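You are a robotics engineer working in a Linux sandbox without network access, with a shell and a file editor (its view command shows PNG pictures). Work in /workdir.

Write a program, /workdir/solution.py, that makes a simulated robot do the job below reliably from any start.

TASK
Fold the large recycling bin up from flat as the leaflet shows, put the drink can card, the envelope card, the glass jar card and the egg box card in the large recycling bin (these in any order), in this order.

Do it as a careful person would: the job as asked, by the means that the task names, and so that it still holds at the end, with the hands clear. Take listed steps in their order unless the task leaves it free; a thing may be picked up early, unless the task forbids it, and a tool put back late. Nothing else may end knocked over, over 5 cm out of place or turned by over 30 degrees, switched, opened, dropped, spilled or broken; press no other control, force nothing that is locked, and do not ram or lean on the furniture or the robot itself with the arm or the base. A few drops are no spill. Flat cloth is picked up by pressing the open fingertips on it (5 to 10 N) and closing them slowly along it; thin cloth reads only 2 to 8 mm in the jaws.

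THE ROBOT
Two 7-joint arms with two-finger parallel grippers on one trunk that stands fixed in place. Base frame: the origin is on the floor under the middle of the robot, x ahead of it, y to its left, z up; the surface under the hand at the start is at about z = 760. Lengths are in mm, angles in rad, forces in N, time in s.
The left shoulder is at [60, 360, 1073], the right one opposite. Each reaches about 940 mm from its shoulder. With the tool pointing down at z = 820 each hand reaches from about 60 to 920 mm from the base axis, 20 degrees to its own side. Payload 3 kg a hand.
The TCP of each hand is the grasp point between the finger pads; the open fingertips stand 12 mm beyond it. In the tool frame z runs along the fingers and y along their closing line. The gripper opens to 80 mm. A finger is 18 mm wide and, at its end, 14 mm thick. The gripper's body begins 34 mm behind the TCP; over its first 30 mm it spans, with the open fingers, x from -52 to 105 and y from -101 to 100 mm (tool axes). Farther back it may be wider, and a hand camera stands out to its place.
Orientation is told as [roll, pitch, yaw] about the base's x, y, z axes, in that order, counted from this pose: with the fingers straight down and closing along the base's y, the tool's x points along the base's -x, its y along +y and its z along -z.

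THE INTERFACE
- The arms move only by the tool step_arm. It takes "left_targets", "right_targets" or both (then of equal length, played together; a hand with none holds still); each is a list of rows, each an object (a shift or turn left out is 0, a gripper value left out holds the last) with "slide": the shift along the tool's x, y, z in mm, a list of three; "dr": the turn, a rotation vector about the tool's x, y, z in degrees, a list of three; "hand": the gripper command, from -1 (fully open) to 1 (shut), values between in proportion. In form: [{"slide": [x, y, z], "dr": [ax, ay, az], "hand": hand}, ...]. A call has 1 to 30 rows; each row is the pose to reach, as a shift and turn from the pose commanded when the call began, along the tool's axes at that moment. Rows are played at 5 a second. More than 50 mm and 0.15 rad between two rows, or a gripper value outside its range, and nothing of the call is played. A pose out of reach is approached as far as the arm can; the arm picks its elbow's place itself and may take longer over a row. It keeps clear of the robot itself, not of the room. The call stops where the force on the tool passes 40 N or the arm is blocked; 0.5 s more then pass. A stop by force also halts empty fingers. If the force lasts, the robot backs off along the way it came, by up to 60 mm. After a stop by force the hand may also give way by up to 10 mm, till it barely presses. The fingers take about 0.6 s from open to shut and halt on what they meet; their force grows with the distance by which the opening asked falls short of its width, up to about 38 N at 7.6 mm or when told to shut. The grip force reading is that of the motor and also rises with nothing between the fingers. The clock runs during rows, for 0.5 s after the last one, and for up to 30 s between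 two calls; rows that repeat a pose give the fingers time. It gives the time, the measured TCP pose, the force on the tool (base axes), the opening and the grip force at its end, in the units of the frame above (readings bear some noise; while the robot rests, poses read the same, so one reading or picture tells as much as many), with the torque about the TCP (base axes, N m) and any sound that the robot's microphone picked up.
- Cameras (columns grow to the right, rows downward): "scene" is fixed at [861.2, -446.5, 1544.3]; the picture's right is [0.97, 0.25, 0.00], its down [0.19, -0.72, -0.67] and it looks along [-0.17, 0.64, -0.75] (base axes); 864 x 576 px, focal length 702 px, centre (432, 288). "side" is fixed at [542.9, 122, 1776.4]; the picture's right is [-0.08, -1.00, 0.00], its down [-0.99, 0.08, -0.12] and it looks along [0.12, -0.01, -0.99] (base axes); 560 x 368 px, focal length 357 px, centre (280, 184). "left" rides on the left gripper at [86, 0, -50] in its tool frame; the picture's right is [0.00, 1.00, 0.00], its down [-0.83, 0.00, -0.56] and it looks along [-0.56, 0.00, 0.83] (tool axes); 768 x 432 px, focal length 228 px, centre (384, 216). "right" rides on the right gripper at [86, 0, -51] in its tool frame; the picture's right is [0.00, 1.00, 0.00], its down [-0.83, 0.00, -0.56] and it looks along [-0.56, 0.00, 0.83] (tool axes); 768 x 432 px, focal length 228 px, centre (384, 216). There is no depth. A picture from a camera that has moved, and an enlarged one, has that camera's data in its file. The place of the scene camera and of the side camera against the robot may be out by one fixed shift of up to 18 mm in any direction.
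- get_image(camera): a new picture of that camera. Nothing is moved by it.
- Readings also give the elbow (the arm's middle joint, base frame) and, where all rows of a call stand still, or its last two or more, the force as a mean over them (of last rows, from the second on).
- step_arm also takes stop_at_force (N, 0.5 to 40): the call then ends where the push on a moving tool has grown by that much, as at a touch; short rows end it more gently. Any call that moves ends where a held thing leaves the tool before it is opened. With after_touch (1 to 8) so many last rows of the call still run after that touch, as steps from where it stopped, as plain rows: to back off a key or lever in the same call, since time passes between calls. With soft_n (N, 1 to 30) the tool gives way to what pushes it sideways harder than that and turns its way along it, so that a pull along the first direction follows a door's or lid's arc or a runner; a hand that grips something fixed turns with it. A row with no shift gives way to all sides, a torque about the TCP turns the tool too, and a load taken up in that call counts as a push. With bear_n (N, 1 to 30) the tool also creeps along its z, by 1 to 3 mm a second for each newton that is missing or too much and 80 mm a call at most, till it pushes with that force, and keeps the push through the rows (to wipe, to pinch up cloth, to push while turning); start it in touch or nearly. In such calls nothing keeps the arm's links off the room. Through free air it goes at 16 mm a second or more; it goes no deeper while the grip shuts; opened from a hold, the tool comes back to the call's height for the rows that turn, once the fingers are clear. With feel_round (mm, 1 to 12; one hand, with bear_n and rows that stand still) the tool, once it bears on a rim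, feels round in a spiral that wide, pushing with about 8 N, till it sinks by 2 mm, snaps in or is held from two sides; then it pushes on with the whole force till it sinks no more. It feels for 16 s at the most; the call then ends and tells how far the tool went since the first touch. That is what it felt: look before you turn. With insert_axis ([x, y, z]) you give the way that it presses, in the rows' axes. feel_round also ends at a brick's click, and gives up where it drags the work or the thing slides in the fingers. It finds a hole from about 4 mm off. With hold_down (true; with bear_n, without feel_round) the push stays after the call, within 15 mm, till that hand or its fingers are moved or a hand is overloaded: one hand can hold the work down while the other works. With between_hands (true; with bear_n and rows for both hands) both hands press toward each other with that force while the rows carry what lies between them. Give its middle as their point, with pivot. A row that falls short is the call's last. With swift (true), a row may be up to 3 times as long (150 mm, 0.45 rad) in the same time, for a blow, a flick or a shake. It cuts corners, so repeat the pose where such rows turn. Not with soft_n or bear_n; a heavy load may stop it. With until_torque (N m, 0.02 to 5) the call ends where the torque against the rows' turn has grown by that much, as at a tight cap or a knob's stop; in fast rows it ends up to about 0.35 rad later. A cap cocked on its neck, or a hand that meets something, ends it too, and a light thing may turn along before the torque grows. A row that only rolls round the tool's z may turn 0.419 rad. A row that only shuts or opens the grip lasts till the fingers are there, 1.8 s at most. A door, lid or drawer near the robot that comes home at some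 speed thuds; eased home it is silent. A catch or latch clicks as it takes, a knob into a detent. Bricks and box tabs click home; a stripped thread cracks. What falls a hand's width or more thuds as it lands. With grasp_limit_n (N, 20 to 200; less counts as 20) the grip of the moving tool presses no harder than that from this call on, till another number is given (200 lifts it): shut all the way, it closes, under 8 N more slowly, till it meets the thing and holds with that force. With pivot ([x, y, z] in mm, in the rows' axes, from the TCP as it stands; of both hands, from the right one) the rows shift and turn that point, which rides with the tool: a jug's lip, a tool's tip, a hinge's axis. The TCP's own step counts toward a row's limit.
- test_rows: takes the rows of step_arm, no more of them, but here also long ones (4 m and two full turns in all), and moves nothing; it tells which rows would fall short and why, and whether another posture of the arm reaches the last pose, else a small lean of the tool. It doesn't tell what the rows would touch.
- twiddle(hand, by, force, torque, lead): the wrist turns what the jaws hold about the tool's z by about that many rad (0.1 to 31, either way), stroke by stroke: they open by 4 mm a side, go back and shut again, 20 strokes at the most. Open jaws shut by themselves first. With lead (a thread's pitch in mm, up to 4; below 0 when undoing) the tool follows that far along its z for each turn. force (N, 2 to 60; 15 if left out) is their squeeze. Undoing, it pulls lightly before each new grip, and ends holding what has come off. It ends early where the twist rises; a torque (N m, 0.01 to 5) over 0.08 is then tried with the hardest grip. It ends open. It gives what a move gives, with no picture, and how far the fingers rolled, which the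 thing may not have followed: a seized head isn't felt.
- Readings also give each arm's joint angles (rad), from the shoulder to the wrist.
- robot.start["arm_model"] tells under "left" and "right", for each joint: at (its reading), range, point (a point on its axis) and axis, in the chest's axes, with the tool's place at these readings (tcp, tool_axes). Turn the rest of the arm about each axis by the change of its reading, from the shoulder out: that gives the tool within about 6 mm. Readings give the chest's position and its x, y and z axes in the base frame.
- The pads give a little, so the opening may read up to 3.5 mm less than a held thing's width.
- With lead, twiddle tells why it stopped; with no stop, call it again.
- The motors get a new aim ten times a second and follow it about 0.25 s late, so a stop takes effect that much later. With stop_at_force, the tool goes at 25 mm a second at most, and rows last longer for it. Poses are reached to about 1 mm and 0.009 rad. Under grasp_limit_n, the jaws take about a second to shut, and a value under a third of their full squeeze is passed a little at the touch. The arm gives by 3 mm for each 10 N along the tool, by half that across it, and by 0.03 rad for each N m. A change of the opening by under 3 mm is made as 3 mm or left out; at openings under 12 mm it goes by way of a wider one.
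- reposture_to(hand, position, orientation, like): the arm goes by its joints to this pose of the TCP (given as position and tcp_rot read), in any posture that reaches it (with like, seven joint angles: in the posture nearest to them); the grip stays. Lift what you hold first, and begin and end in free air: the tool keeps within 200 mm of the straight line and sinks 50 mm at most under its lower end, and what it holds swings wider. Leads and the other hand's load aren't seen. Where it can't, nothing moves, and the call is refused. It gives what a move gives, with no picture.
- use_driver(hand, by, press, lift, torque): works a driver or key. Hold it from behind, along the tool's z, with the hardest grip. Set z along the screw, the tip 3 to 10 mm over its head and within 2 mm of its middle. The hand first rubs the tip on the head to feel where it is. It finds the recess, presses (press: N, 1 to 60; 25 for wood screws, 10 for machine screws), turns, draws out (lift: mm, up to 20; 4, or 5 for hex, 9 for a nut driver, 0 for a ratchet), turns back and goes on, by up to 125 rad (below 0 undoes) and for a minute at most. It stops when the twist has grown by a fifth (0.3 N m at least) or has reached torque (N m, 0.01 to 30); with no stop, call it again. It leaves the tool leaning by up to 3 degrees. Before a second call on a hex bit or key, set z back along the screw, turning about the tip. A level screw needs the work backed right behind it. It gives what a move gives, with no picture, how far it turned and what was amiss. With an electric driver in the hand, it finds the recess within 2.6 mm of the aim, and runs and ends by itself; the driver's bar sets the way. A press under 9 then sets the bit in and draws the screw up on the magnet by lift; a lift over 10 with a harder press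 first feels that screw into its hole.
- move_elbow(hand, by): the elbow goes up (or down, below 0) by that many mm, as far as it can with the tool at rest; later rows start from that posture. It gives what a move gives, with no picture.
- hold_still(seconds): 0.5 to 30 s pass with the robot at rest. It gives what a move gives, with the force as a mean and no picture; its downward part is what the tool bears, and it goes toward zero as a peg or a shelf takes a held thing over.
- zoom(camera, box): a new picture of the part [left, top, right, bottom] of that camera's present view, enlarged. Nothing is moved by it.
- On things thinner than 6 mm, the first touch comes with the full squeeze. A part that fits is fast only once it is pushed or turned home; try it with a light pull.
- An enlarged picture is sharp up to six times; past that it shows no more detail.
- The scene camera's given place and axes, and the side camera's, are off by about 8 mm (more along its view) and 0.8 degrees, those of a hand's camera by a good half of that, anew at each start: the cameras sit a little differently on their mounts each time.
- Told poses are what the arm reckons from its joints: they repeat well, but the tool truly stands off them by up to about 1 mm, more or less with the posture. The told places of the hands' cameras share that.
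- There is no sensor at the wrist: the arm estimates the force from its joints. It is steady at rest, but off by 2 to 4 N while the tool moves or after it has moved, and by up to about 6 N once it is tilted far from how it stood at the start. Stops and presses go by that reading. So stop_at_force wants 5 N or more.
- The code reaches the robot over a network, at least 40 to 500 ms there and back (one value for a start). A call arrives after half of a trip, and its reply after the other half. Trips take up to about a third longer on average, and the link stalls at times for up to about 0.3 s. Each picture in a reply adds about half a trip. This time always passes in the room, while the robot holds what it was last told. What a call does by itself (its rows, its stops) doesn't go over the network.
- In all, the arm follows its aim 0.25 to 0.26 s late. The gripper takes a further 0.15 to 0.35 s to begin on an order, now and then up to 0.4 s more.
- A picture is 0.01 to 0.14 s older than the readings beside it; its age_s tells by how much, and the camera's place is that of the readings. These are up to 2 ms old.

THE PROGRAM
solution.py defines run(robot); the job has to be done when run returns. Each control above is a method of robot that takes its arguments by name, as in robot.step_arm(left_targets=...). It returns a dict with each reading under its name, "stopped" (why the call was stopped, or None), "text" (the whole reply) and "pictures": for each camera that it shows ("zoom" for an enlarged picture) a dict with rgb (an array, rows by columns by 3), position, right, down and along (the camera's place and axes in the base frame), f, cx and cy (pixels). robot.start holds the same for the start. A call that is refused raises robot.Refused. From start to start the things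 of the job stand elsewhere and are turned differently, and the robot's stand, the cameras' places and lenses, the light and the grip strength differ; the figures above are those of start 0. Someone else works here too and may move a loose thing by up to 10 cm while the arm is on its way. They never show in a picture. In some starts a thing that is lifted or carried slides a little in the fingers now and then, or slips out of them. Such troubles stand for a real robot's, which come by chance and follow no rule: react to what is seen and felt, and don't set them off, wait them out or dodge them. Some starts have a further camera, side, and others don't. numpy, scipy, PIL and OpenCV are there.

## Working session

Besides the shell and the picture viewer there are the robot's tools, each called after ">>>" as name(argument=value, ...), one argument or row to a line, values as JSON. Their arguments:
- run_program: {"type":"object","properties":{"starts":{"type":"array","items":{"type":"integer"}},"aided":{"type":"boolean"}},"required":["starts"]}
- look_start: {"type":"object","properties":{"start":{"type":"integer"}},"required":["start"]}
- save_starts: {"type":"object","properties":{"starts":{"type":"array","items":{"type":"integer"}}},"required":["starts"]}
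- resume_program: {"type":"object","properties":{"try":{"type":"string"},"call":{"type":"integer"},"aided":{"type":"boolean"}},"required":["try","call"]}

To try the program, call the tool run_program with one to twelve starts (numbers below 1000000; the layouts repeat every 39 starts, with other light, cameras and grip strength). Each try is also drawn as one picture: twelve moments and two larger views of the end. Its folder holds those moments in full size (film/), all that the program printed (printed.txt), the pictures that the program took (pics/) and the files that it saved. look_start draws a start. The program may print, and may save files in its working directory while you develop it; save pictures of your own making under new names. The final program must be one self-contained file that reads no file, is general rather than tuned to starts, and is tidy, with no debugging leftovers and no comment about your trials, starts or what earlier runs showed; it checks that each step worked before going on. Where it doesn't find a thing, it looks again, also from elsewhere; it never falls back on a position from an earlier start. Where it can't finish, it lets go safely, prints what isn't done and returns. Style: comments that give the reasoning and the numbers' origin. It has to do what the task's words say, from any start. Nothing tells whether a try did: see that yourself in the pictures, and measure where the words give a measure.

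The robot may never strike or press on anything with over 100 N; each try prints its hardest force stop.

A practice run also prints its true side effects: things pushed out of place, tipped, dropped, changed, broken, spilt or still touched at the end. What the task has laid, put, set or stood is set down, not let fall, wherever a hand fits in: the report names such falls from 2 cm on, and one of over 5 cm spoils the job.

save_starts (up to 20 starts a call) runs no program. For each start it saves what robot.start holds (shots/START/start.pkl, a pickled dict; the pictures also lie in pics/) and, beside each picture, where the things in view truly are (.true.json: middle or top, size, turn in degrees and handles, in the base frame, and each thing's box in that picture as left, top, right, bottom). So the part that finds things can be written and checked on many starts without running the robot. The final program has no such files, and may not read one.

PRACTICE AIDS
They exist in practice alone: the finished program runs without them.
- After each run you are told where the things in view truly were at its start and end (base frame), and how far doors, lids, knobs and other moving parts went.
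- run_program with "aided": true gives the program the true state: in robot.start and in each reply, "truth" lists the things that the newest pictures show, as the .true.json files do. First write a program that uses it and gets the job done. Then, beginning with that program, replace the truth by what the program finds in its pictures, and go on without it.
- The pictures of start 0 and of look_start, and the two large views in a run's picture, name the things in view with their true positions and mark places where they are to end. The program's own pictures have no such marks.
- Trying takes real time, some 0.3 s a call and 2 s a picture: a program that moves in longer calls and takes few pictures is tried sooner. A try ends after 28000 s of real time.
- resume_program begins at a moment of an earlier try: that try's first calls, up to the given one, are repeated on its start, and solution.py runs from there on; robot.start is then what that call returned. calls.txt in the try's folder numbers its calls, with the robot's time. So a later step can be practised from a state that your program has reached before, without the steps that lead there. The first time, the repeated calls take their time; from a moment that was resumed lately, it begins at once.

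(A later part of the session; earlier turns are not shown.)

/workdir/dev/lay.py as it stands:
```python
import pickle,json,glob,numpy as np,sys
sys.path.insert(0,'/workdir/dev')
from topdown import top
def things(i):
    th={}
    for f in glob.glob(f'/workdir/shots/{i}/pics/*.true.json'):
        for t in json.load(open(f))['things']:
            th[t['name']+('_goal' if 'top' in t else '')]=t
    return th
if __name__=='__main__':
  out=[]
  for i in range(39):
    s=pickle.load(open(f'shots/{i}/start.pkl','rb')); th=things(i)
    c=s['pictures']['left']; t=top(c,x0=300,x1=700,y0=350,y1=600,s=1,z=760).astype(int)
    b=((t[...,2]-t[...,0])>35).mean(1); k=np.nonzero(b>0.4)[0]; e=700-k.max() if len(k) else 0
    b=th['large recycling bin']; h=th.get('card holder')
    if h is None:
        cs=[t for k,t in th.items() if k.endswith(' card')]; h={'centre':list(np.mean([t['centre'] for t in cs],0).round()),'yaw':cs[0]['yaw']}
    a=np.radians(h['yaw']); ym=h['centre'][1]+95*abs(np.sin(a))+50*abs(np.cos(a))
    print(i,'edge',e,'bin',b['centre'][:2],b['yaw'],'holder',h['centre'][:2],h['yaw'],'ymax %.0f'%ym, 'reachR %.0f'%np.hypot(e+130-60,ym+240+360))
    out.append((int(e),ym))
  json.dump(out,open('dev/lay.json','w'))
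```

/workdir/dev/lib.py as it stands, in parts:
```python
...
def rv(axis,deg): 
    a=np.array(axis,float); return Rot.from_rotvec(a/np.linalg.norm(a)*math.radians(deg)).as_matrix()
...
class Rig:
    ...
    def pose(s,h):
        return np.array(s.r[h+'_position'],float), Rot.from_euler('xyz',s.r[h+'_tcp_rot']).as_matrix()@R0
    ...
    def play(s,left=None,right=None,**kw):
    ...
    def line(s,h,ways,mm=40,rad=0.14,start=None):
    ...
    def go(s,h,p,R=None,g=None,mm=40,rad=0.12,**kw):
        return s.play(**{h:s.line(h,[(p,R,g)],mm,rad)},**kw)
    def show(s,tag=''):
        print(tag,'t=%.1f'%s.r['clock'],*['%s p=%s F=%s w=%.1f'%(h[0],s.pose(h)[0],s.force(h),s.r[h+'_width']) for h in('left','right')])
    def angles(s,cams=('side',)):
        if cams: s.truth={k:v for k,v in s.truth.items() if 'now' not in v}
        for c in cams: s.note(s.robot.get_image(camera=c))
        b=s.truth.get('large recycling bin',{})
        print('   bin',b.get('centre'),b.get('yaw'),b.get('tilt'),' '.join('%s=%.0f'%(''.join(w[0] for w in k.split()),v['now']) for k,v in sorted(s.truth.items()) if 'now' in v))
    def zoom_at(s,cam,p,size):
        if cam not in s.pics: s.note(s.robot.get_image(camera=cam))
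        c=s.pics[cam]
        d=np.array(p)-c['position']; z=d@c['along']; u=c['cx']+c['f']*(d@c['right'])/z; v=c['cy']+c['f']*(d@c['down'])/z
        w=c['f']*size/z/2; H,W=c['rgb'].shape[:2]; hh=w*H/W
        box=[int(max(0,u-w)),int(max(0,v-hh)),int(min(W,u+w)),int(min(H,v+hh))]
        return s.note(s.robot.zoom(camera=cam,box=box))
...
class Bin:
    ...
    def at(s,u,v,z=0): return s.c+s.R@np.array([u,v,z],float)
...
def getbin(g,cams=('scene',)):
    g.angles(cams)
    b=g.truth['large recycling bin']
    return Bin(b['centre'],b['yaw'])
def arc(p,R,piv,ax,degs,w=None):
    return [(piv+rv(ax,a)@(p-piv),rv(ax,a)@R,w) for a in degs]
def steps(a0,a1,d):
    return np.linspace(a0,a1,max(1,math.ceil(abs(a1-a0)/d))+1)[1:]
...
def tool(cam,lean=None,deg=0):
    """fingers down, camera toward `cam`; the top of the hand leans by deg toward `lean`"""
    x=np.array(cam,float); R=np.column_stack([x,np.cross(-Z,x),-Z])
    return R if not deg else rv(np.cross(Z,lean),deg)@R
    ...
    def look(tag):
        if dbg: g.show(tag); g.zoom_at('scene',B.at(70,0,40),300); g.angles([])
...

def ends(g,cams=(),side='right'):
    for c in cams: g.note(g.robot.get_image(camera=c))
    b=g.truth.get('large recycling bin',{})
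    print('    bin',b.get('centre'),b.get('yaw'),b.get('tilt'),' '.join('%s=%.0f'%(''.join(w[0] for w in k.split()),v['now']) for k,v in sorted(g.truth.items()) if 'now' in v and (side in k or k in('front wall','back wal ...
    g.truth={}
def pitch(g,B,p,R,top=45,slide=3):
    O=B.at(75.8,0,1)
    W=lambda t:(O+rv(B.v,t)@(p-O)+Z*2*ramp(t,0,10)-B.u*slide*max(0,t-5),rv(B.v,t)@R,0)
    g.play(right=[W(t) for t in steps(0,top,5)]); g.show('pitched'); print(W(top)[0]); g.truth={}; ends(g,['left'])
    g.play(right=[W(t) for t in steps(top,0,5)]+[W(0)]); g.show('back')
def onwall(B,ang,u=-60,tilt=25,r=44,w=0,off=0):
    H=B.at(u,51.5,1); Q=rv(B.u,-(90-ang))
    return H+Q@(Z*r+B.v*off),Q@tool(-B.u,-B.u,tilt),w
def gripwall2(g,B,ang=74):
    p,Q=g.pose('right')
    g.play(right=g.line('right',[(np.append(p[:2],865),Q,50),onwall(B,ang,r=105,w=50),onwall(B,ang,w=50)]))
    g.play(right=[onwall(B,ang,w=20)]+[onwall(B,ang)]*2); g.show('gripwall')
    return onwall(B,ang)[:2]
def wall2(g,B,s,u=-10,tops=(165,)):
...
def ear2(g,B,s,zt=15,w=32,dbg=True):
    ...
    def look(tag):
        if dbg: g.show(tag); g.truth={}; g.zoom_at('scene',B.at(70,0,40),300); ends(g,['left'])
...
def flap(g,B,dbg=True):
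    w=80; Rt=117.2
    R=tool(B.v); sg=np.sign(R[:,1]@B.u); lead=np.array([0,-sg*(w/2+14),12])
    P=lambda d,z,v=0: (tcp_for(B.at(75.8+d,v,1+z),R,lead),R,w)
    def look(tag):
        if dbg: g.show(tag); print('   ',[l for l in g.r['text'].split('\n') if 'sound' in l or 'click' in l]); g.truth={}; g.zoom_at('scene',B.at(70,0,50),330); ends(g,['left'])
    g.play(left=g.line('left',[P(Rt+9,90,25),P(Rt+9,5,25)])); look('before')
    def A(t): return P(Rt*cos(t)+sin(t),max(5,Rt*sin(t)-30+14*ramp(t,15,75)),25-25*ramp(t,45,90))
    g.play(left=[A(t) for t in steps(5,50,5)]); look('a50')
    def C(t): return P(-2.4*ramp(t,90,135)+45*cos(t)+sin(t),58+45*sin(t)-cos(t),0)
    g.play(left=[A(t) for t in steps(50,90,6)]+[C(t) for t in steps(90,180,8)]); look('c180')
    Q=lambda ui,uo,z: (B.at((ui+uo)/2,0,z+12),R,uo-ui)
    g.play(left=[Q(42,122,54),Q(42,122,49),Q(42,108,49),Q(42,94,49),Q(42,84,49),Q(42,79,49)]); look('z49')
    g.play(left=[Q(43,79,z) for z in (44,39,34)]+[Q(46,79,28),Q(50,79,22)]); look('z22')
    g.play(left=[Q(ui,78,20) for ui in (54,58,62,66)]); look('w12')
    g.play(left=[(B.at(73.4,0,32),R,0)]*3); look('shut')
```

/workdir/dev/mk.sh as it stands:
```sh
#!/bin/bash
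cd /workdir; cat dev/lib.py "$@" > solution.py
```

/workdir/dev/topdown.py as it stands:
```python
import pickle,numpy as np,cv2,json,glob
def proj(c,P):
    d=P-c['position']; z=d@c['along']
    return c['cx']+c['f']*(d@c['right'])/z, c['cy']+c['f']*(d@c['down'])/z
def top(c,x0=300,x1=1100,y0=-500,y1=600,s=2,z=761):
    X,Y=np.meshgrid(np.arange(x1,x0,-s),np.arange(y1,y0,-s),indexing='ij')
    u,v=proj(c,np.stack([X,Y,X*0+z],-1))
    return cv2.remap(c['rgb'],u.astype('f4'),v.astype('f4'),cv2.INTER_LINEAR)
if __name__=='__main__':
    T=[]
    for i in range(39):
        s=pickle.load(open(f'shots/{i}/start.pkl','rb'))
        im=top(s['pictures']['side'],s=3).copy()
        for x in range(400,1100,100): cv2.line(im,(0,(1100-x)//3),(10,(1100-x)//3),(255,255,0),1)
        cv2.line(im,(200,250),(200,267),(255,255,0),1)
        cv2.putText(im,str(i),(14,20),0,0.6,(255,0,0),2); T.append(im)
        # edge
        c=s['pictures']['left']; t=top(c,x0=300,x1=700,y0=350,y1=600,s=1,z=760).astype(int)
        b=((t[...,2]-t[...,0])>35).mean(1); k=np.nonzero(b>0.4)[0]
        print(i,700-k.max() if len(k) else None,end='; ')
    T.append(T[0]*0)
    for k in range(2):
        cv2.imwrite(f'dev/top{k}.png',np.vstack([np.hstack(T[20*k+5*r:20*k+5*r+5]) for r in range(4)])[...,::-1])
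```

>>> resume_program(
  try="035_start17",
  call=67,
  aided=true,
)

```text
start 17: the program ran to its end; ended at 131 s after 10 calls; force stops 0; side effects: big bin back is still touched; picture: runs/038_start17/film.png
truly, at the start (base frame, mm): large recycling bin middle [634.0, 206.0, 761.0], turned 89.0 degrees; drink can card middle [639.0, -148.0, 786.0], turned -113.0 degrees; large recycling bin top [630.0, 206.0, 762.0], turned 89.0 degrees; envelope card middle [603.0, -233.0, 786.0], turned -113.0 degrees; glass jar card middle [681.0, -191.0, 786.0], turned -113.0 degrees; egg box card middle [645.0, -276.0, 786.0], turned -113.0 degrees; large recycling bin back wall middle [554.0, 208.0, 761.0], turned to -0.0 degrees (shut 90.0, open 0.0); large recycling bin left back ear middle [554.0, 113.0, 761.0], turned to 0.0 degrees (shut 90.0, open 0.0); large recycling bin left outer wall middle [631.0, 102.0, 761.0], turned to 0.0 degrees (shut 90.0, open 0.0); large recycling bin left wall top middle [631.0, 71.0, 761.0], turned to -0.0 degrees (shut 90.0, open 0.0); large recycling bin front wall middle [714.0, 204.0, 761.0], turned to -0.0 degrees (shut 90.0, open 0.0); large recycling bin right back ear middle [559.0, 304.0, 761.0], turned to -0.0 degrees (shut 90.0, open 0.0); large recycling bin left front ear middle [709.0, 109.0, 761.0], turned to -0.0 degrees (shut 90.0, open 0.0); large recycling bin right outer wall middle [637.0, 311.0, 761.0], turned to 0.0 degrees (shut 90.0, open 0.0); large recycling bin left inner wall middle [630.0, 41.0, 761.0], turned to -0.0 degrees (shut 90.0, open 0.0); glue tube card middle [663.0, -234.0, 786.0], turned -113.0 degrees
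truly, at the end (base frame, mm): large recycling bin middle [637.0, 207.0, 761.0], turned 88.0 degrees; drink can card middle [639.0, -148.0, 786.0], turned -113.0 degrees; large recycling bin top [633.0, 207.0, 762.0], turned 88.0 degrees; envelope card middle [603.0, -233.0, 786.0], turned -113.0 degrees; glass jar card middle [681.0, -191.0, 786.0], turned -113.0 degrees; egg box card middle [645.0, -276.0, 786.0], turned -113.0 degrees; large recycling bin right wall top middle [639.0, 281.0, 818.0], turned to 95.5 degrees (shut 90.0, open 0.0); large recycling bin left back ear middle [578.0, 114.0, 788.0], turned to -12.3 degrees (shut 90.0, open 0.0); large recycling bin back wall middle [586.0, 209.0, 790.0], turned to 89.3 degrees (shut 90.0, open 0.0); large recycling bin right inner wall middle [639.0, 278.0, 790.0], turned to 83.8 degrees (shut 90.0, open 0.0); large recycling bin right outer wall middle [639.0, 283.0, 790.0], turned to 89.5 degrees (shut 90.0, open 0.0); large recycling bin right back ear middle [610.0, 282.0, 788.0], turned to 89.4 degrees (shut 90.0, open 0.0); large recycling bin right front ear middle [669.0, 280.0, 789.0], turned to 89.4 degrees (shut 90.0, open 0.0); large recycling bin left outer wall middle [634.0, 103.0, 761.0], turned to 0.4 degrees (shut 90.0, open 0.0); large recycling bin left wall top middle [633.0, 72.0, 762.0], turned to -0.6 degrees (shut 90.0, open 0.0); large recycling bin front wall middle [689.0, 206.0, 790.0], turned to 88.0 degrees (shut 90.0, open 0.0)
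truly, parts that move: large recycling bin back wall turns from 90 (shut) to 0 (open) degrees: -0 at the start, -0 to 89.6 on the way, 89.3 at the end; large recycling bin left back ear turns from 90 (shut) to 0 (open) degrees: 0 at the start, -12.3 to 0 on the way, -12.3 at the end; large recycling bin left outer wall turns from 90 (shut) to 0 (open) degrees: 0 at the start, 0 to 0.4 on the way, 0.4 at the end; large recycling bin left wall top turns from 90 (shut) to 0 (open) degrees: -0 at the start, -0.6 to -0 on the way, -0.6 at the end; large recycling bin front wall turns from 90 (shut) to 0 (open) degrees: -0 at the start, -0 to 88 on the way, 88 at the end; large recycling bin right back ear turns from 90 (shut) to 0 (open) degrees: -0 at the start, -0 to 89.5 on the way, 89.4 at the end; large recycling bin left front ear turns from 90 (shut) to 0 (open) degrees: -0 at the start, -0 to -0 on the way, -0 at the end; large recycling bin right outer wall turns from 90 (shut) to 0 (open) degrees: 0 at the start, 0 to 90 on the way, 89.5 at the end
w14 press t=125.5 l p=[639.6 279.5 786. ] F=[-1.6 -1.8  8.5] w=14.1 r p=[583.7 149.1 804.5] F=[ 0.3  1.7 -0.9] w=1.5
    bin [637.0, 207.0, 761.0] 88.0 0 bw=89 fw=87 rbe=89 rfe=89 riw=96 row=89 rwt=78
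shut t=127.9 l p=[641.5 280.4 786.4] F=[-1.6 -2.3 16.7] w=5.9 r p=[584.  148.9 804.9] F=[ 1.6  1.7 -0.7] w=1.5
    bin [638.0, 207.0, 761.0] 88.0 0 bw=89 fw=87 rbe=90 rfe=90 riw=110 row=90 rwt=70
  KEY heard click
  SOUND heard: click
open t=130.2 l p=[638.2 280.8 853.7] F=[-0.9 -1.3 -0.3] w=30.0 r p=[583.8 148.8 804.6] F=[-0.5  0.3 -0.7] w=1.5
    bin [637.0, 207.0, 761.0] 88.0 0 bw=89 fw=88 rbe=89 rfe=89 riw=84 row=90 rwt=96
```

```bash
cd /workdir; python3 dev/lay.py; python3 -c "
import pickle
s=pickle.load(open('shots/17/start.pkl','rb'))
import json; print(json.dumps(s['arm_model']['right'])[:1500]); print(s['arm_model'].keys())"
```

```text
0 edge 426 bin [644.0, 284.0] 23.0 holder [np.float64(593.0), np.float64(-113.0)] 82.0 ymax -12 reachR 769
1 edge 426 bin [640.0, 166.0] -124.0 holder [591.0, -112.0] 29.0 ymax -22 reachR 761
2 edge 474 bin [665.0, 274.0] -113.0 holder [664.0, -96.0] 140.0 ymax 3 reachR 812
3 edge 479 bin [624.0, 191.0] 154.0 holder [688.0, -185.0] 55.0 ymax -79 reachR 757
4 edge 503 bin [620.0, 141.0] 146.0 holder [634.0, -219.0] -61.0 ymax -112 reachR 753
5 edge 569 bin [752.0, 119.0] -80.0 holder [702.0, -285.0] 7.0 ymax -224 reachR 742
6 edge 573 bin [770.0, 176.0] 103.0 holder [740.0, -215.0] -149.0 ymax -123 reachR 800
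7 edge 442 bin [633.0, 70.0] -144.0 holder [np.float64(530.0), np.float64(-240.0)] 47.0 ymax -136 reachR 691
8 edge 511 bin [668.0, 218.0] 108.0 holder [586.0, -227.0] 114.0 ymax -120 reachR 754
9 edge 433 bin [606.0, 244.0] 94.0 holder [576.0, -113.0] -131.0 ymax -8 reachR 776
10 edge 532 bin [729.0, 167.0] 99.0 holder [716.0, -124.0] 131.0 ymax -19 reachR 836
11 edge 453 bin [520.0, 258.0] 78.0 holder [np.float64(615.0), np.float64(52.0)] 88.0 ymax 149 reachR 913
12 edge 586 bin [719.0, 66.0] 86.0 holder [707.0, -262.0] -61.0 ymax -155 reachR 793
13 edge 429 bin [636.0, 174.0] 148.0 holder [572.0, -169.0] 117.0 ymax -62 reachR 734
14 edge 517 bin [710.0, 204.0] 114.0 holder [648.0, -272.0] -70.0 ymax -166 reachR 730
15 edge 525 bin [738.0, 172.0] 120.0 holder [677.0, -202.0] -80.0 ymax -100 reachR 777
16 edge 559 bin [722.0, 261.0] -29.0 holder [696.0, -56.0] -100.0 ymax 46 reachR 902
17 edge 463 bin [634.0, 206.0] 89.0 holder [np.float64(646.0), np.float64(-216.0)] -113.0 ymax -109 reachR 725
18 edge 568 bin [730.0, 256.0] -86.0 holder [770.0, -234.0] -36.0 ymax -138 reachR 788
19 edge 524 bin [723.0, 225.0] -86.0 holder [698.0, -45.0] -156.0 ymax 39 reachR 873
20 edge 483 bin [670.0, 137.0] -148.0 holder [613.0, -187.0] -13.0 ymax -117 reachR 734
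21 edge 383 bin [589.0, 225.0] -4.0 holder [516.0, -192.0] -12.0 ymax -123 reachR 658
22 edge 514 bin [747.0, 343.0] -46.0 holder [702.0, -91.0] -88.0 ymax 6 reachR 841
23 edge 447 bin [584.0, 58.0] -68.0 holder [np.float64(633.0), np.float64(-250.0)] -103.0 ymax -146 reachR 688
24 edge 488 bin [519.0, 224.0] 78.0 holder [496.0, -121.0] 108.0 ymax -15 reachR 808
25 edge 519 bin [599.0, 113.0] -43.0 holder [571.0, -157.0] 8.0 ymax -94 reachR 776
26 edge 422 bin [651.0, 183.0] 110.0 holder [594.0, -232.0] -89.0 ymax -136 reachR 676
27 edge 384 bin [559.0, 176.0] 36.0 holder [498.0, -169.0] 73.0 ymax -64 reachR 703
28 edge 479 bin [625.0, 224.0] 68.0 holder [625.0, -81.0] -82.0 ymax 20 reachR 828
29 edge 417 bin [659.0, 117.0] -175.0 holder [598.0, -323.0] -95.0 ymax -224 reachR 615
30 edge 528 bin [681.0, 96.0] -161.0 holder [652.0, -141.0] 127.0 ymax -35 reachR 823
31 edge 481 bin [702.0, 229.0] -180.0 holder [680.0, -72.0] 19.0 ymax 6 reachR 819
32 edge 525 bin [702.0, 213.0] -97.0 holder [646.0, -134.0] -173.0 ymax -73 reachR 795
33 edge 531 bin [743.0, 199.0] 55.0 holder [np.float64(746.0), np.float64(-172.0)] -161.0 ymax -94 reachR 786
34 edge 436 bin [632.0, 364.0] -73.0 holder [571.0, -103.0] 22.0 ymax -21 reachR 769
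35 edge 516 bin [736.0, 238.0] 104.0 holder [710.0, -91.0] 147.0 ymax 3 reachR 841
36 edge 436 bin [594.0, 258.0] -92.0 holder [np.float64(534.0), np.float64(-174.0)] 99.0 ymax -72 reachR 731
37 edge 385 bin [573.0, 141.0] 163.0 holder [np.float64(504.0), np.float64(-136.0)] -5.0 ymax -78 reachR 693
38 edge 380 bin [584.0, 306.0] -175.0 holder [585.0, -158.0] 55.0 ymax -52 reachR 709
{"at": [0.13334, 0.08238, 0.08238, 1.98985, -0.00785, 1.06989, 0.21939], "range": [[-2.86234, 2.86234], [-1.72788, 1.72788], [-2.86234, 2.86234], [0.10472, 3.03687], [-2.86234, 2.86234], [-0.57596, 3.12414], [-3.64774, 2.07694]], "point": [[60.0, -360.0, 0.0], [60.0, -360.0, 0.0], [85.8, -356.5, 314.9], [166.1, -338.9, 308.2], [533.6, -257.8, 196.1], [533.6, -257.8, 196.1], [619.5, -238.6, 89.1]], "axis": [[0.0, 0.0, 1.0], [-0.1329, 0.9911, 0.0], [0.0815, 0.0109, 0.9966], [-0.2137, 0.9769, 0.0068], [0.8561, 0.1906, -0.4804], [-0.2174, 0.9761, -0.0001], [0.0, -0.0002, -1.0]], "slides": [false, false, false, false, false, false, false], "tcp": [619.5, -238.7, -10.9], "tool_axes": [[-1.0, 0.0002, 0.0], [0.0002, 1.0, -0.0002], [0.0, -0.0002, -1.0]]}
dict_keys(['left', 'right'])
```

View /workdir/dev/top0.png

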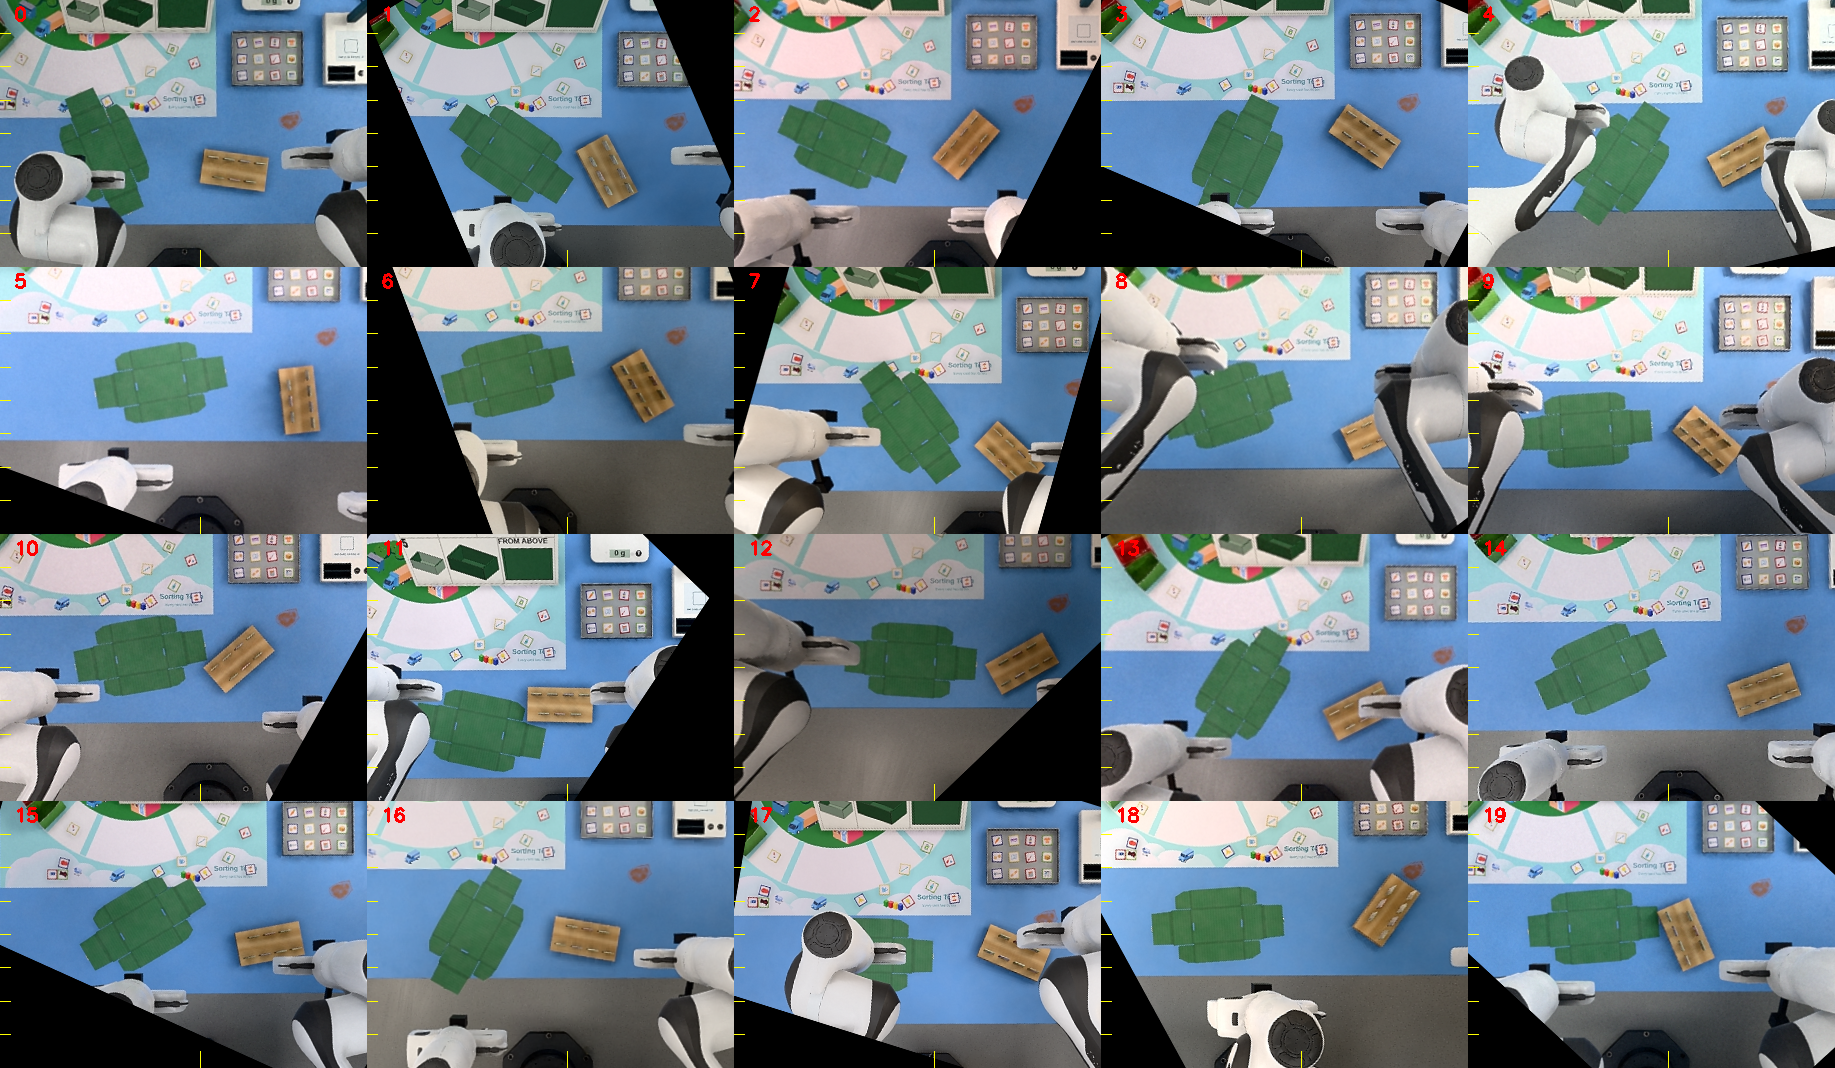

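```bash
cd /workdir; tail -3 runs/038_start17/calls.txt; python3 - <<'EOF'
s=open('dev/lib.py').read()
s=s.replace("""    g.play(left=[Q(ui,78,20) for ui in (54,58,62,66)]); look('w12')
    g.play(left=[(B.at(73.4,0,32),R,0)]*3); look('shut')
""","""    g.play(left=[Q(ui,78,20) for ui in (54,58,62,66)]); look('w12')
    P=lambda z,w:(B.at(73.4,0,z+12),R,w)
    g.play(left=[P(z,12) for z in (17,14,12,10)]+[P(10,0)]*3); look('shut')
    g.play(left=[P(10,12)]*3); look('ease')
""")
s+='''
def turn(g,B):
    R=tool(B.v); p=B.at(73.4,0,30)
    g.play(left=g.line('left',[(p,R,20)])+[(p,R,0)]*3); g.show('pinch')
    q,Q=g.pose('right')
    g.play(right=[(q,Q,40)]*3+g.line('right',[(q+Z*70,Q,40),(q+Z*90-B.u*170,Q,40)]))
    E=B.at(77,0,0); T=rv(B.v,3); p1=E+T@(p-E)+Z*1; R1=T@R
    rows=[(p1,R1,0)]*2+arc(p1,R1,B.c,Z,steps(0,-180,7.5),0)
    pe,Re,_=arc(p,R,B.c,Z,[-180])[0]
    g.play(left=rows+[(pe,Re,0)]*2); g.show('turned')
    g.play(left=[(pe,Re,30)]*3+g.line('left',[(pe+Z*80,Re,30),(B.at(150,0,120),tool(B.u),32)]))
def getbin2(g,cams=('scene',)):
    B=getbin(g,cams)
    return B if B.u[1]>0 else Bin(B.c,np.degrees(np.arctan2(-B.u[1],-B.u[0])))
'''
s=s.replace("def gripwall2(g,B,ang=74):","def gripwall2(g,B,ang=74,u=-60):").replace("onwall(B,ang,r=105,w=50),onwall(B,ang,w=50)]","onwall(B,ang,u,r=105,w=40),onwall(B,ang,u,w=40)]").replace("[onwall(B,ang,w=20)]+[onwall(B,ang)]*2)","[onwall(B,ang,u,w=20)]+[onwall(B,ang,u)]*2)").replace("return onwall(B,ang)[:2]","return onwall(B,ang,u)[:2]")
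s=s.replace("def ends(g,cams=(),side='right'):","SIDE=['right']\ndef ends(g,cams=()):\n    side=SIDE[0]")
open('dev/lib.py','w').write(s)
EOF
cat > dev/e23.py <<'EOF'
def run(robot):
    g=Rig(robot); B=Bin((637,207),88)
    turn(g,B); B=getbin2(g); SIDE[0]='left'
    p,R=gripwall2(g,B,89.5,-50); B=getbin2(g)
    for s in (-1,1): ear2(g,B,s,dbg=False); B=getbin2(g,('scene','left'))
    g.go('left',B.at(230,0,150),tool(B.v))
    pitch(g,B,p,R,45,4); B=getbin2(g)
    flap(g,B)
    p,R=g.pose('left'); g.play(left=[(p,R,30)]*3+g.line('left',[(p+Z*80,R,30),(p+Z*100+B.u*150,R,30)]))
    q,Q=g.pose('right')
    g.play(right=[(q,Q,40)]*3+g.line('right',[(q+Z*70,Q,40),(q+Z*90-B.u*170,Q,40)]))
    g.zoom_at('scene',B.at(0,0,30),330); g.angles(['side','scene'])
EOF
dev/mk.sh dev/e23.py
```

```text
75 130.2 s step_arm
76 130.3 s zoom
77 130.6 s get_image
```

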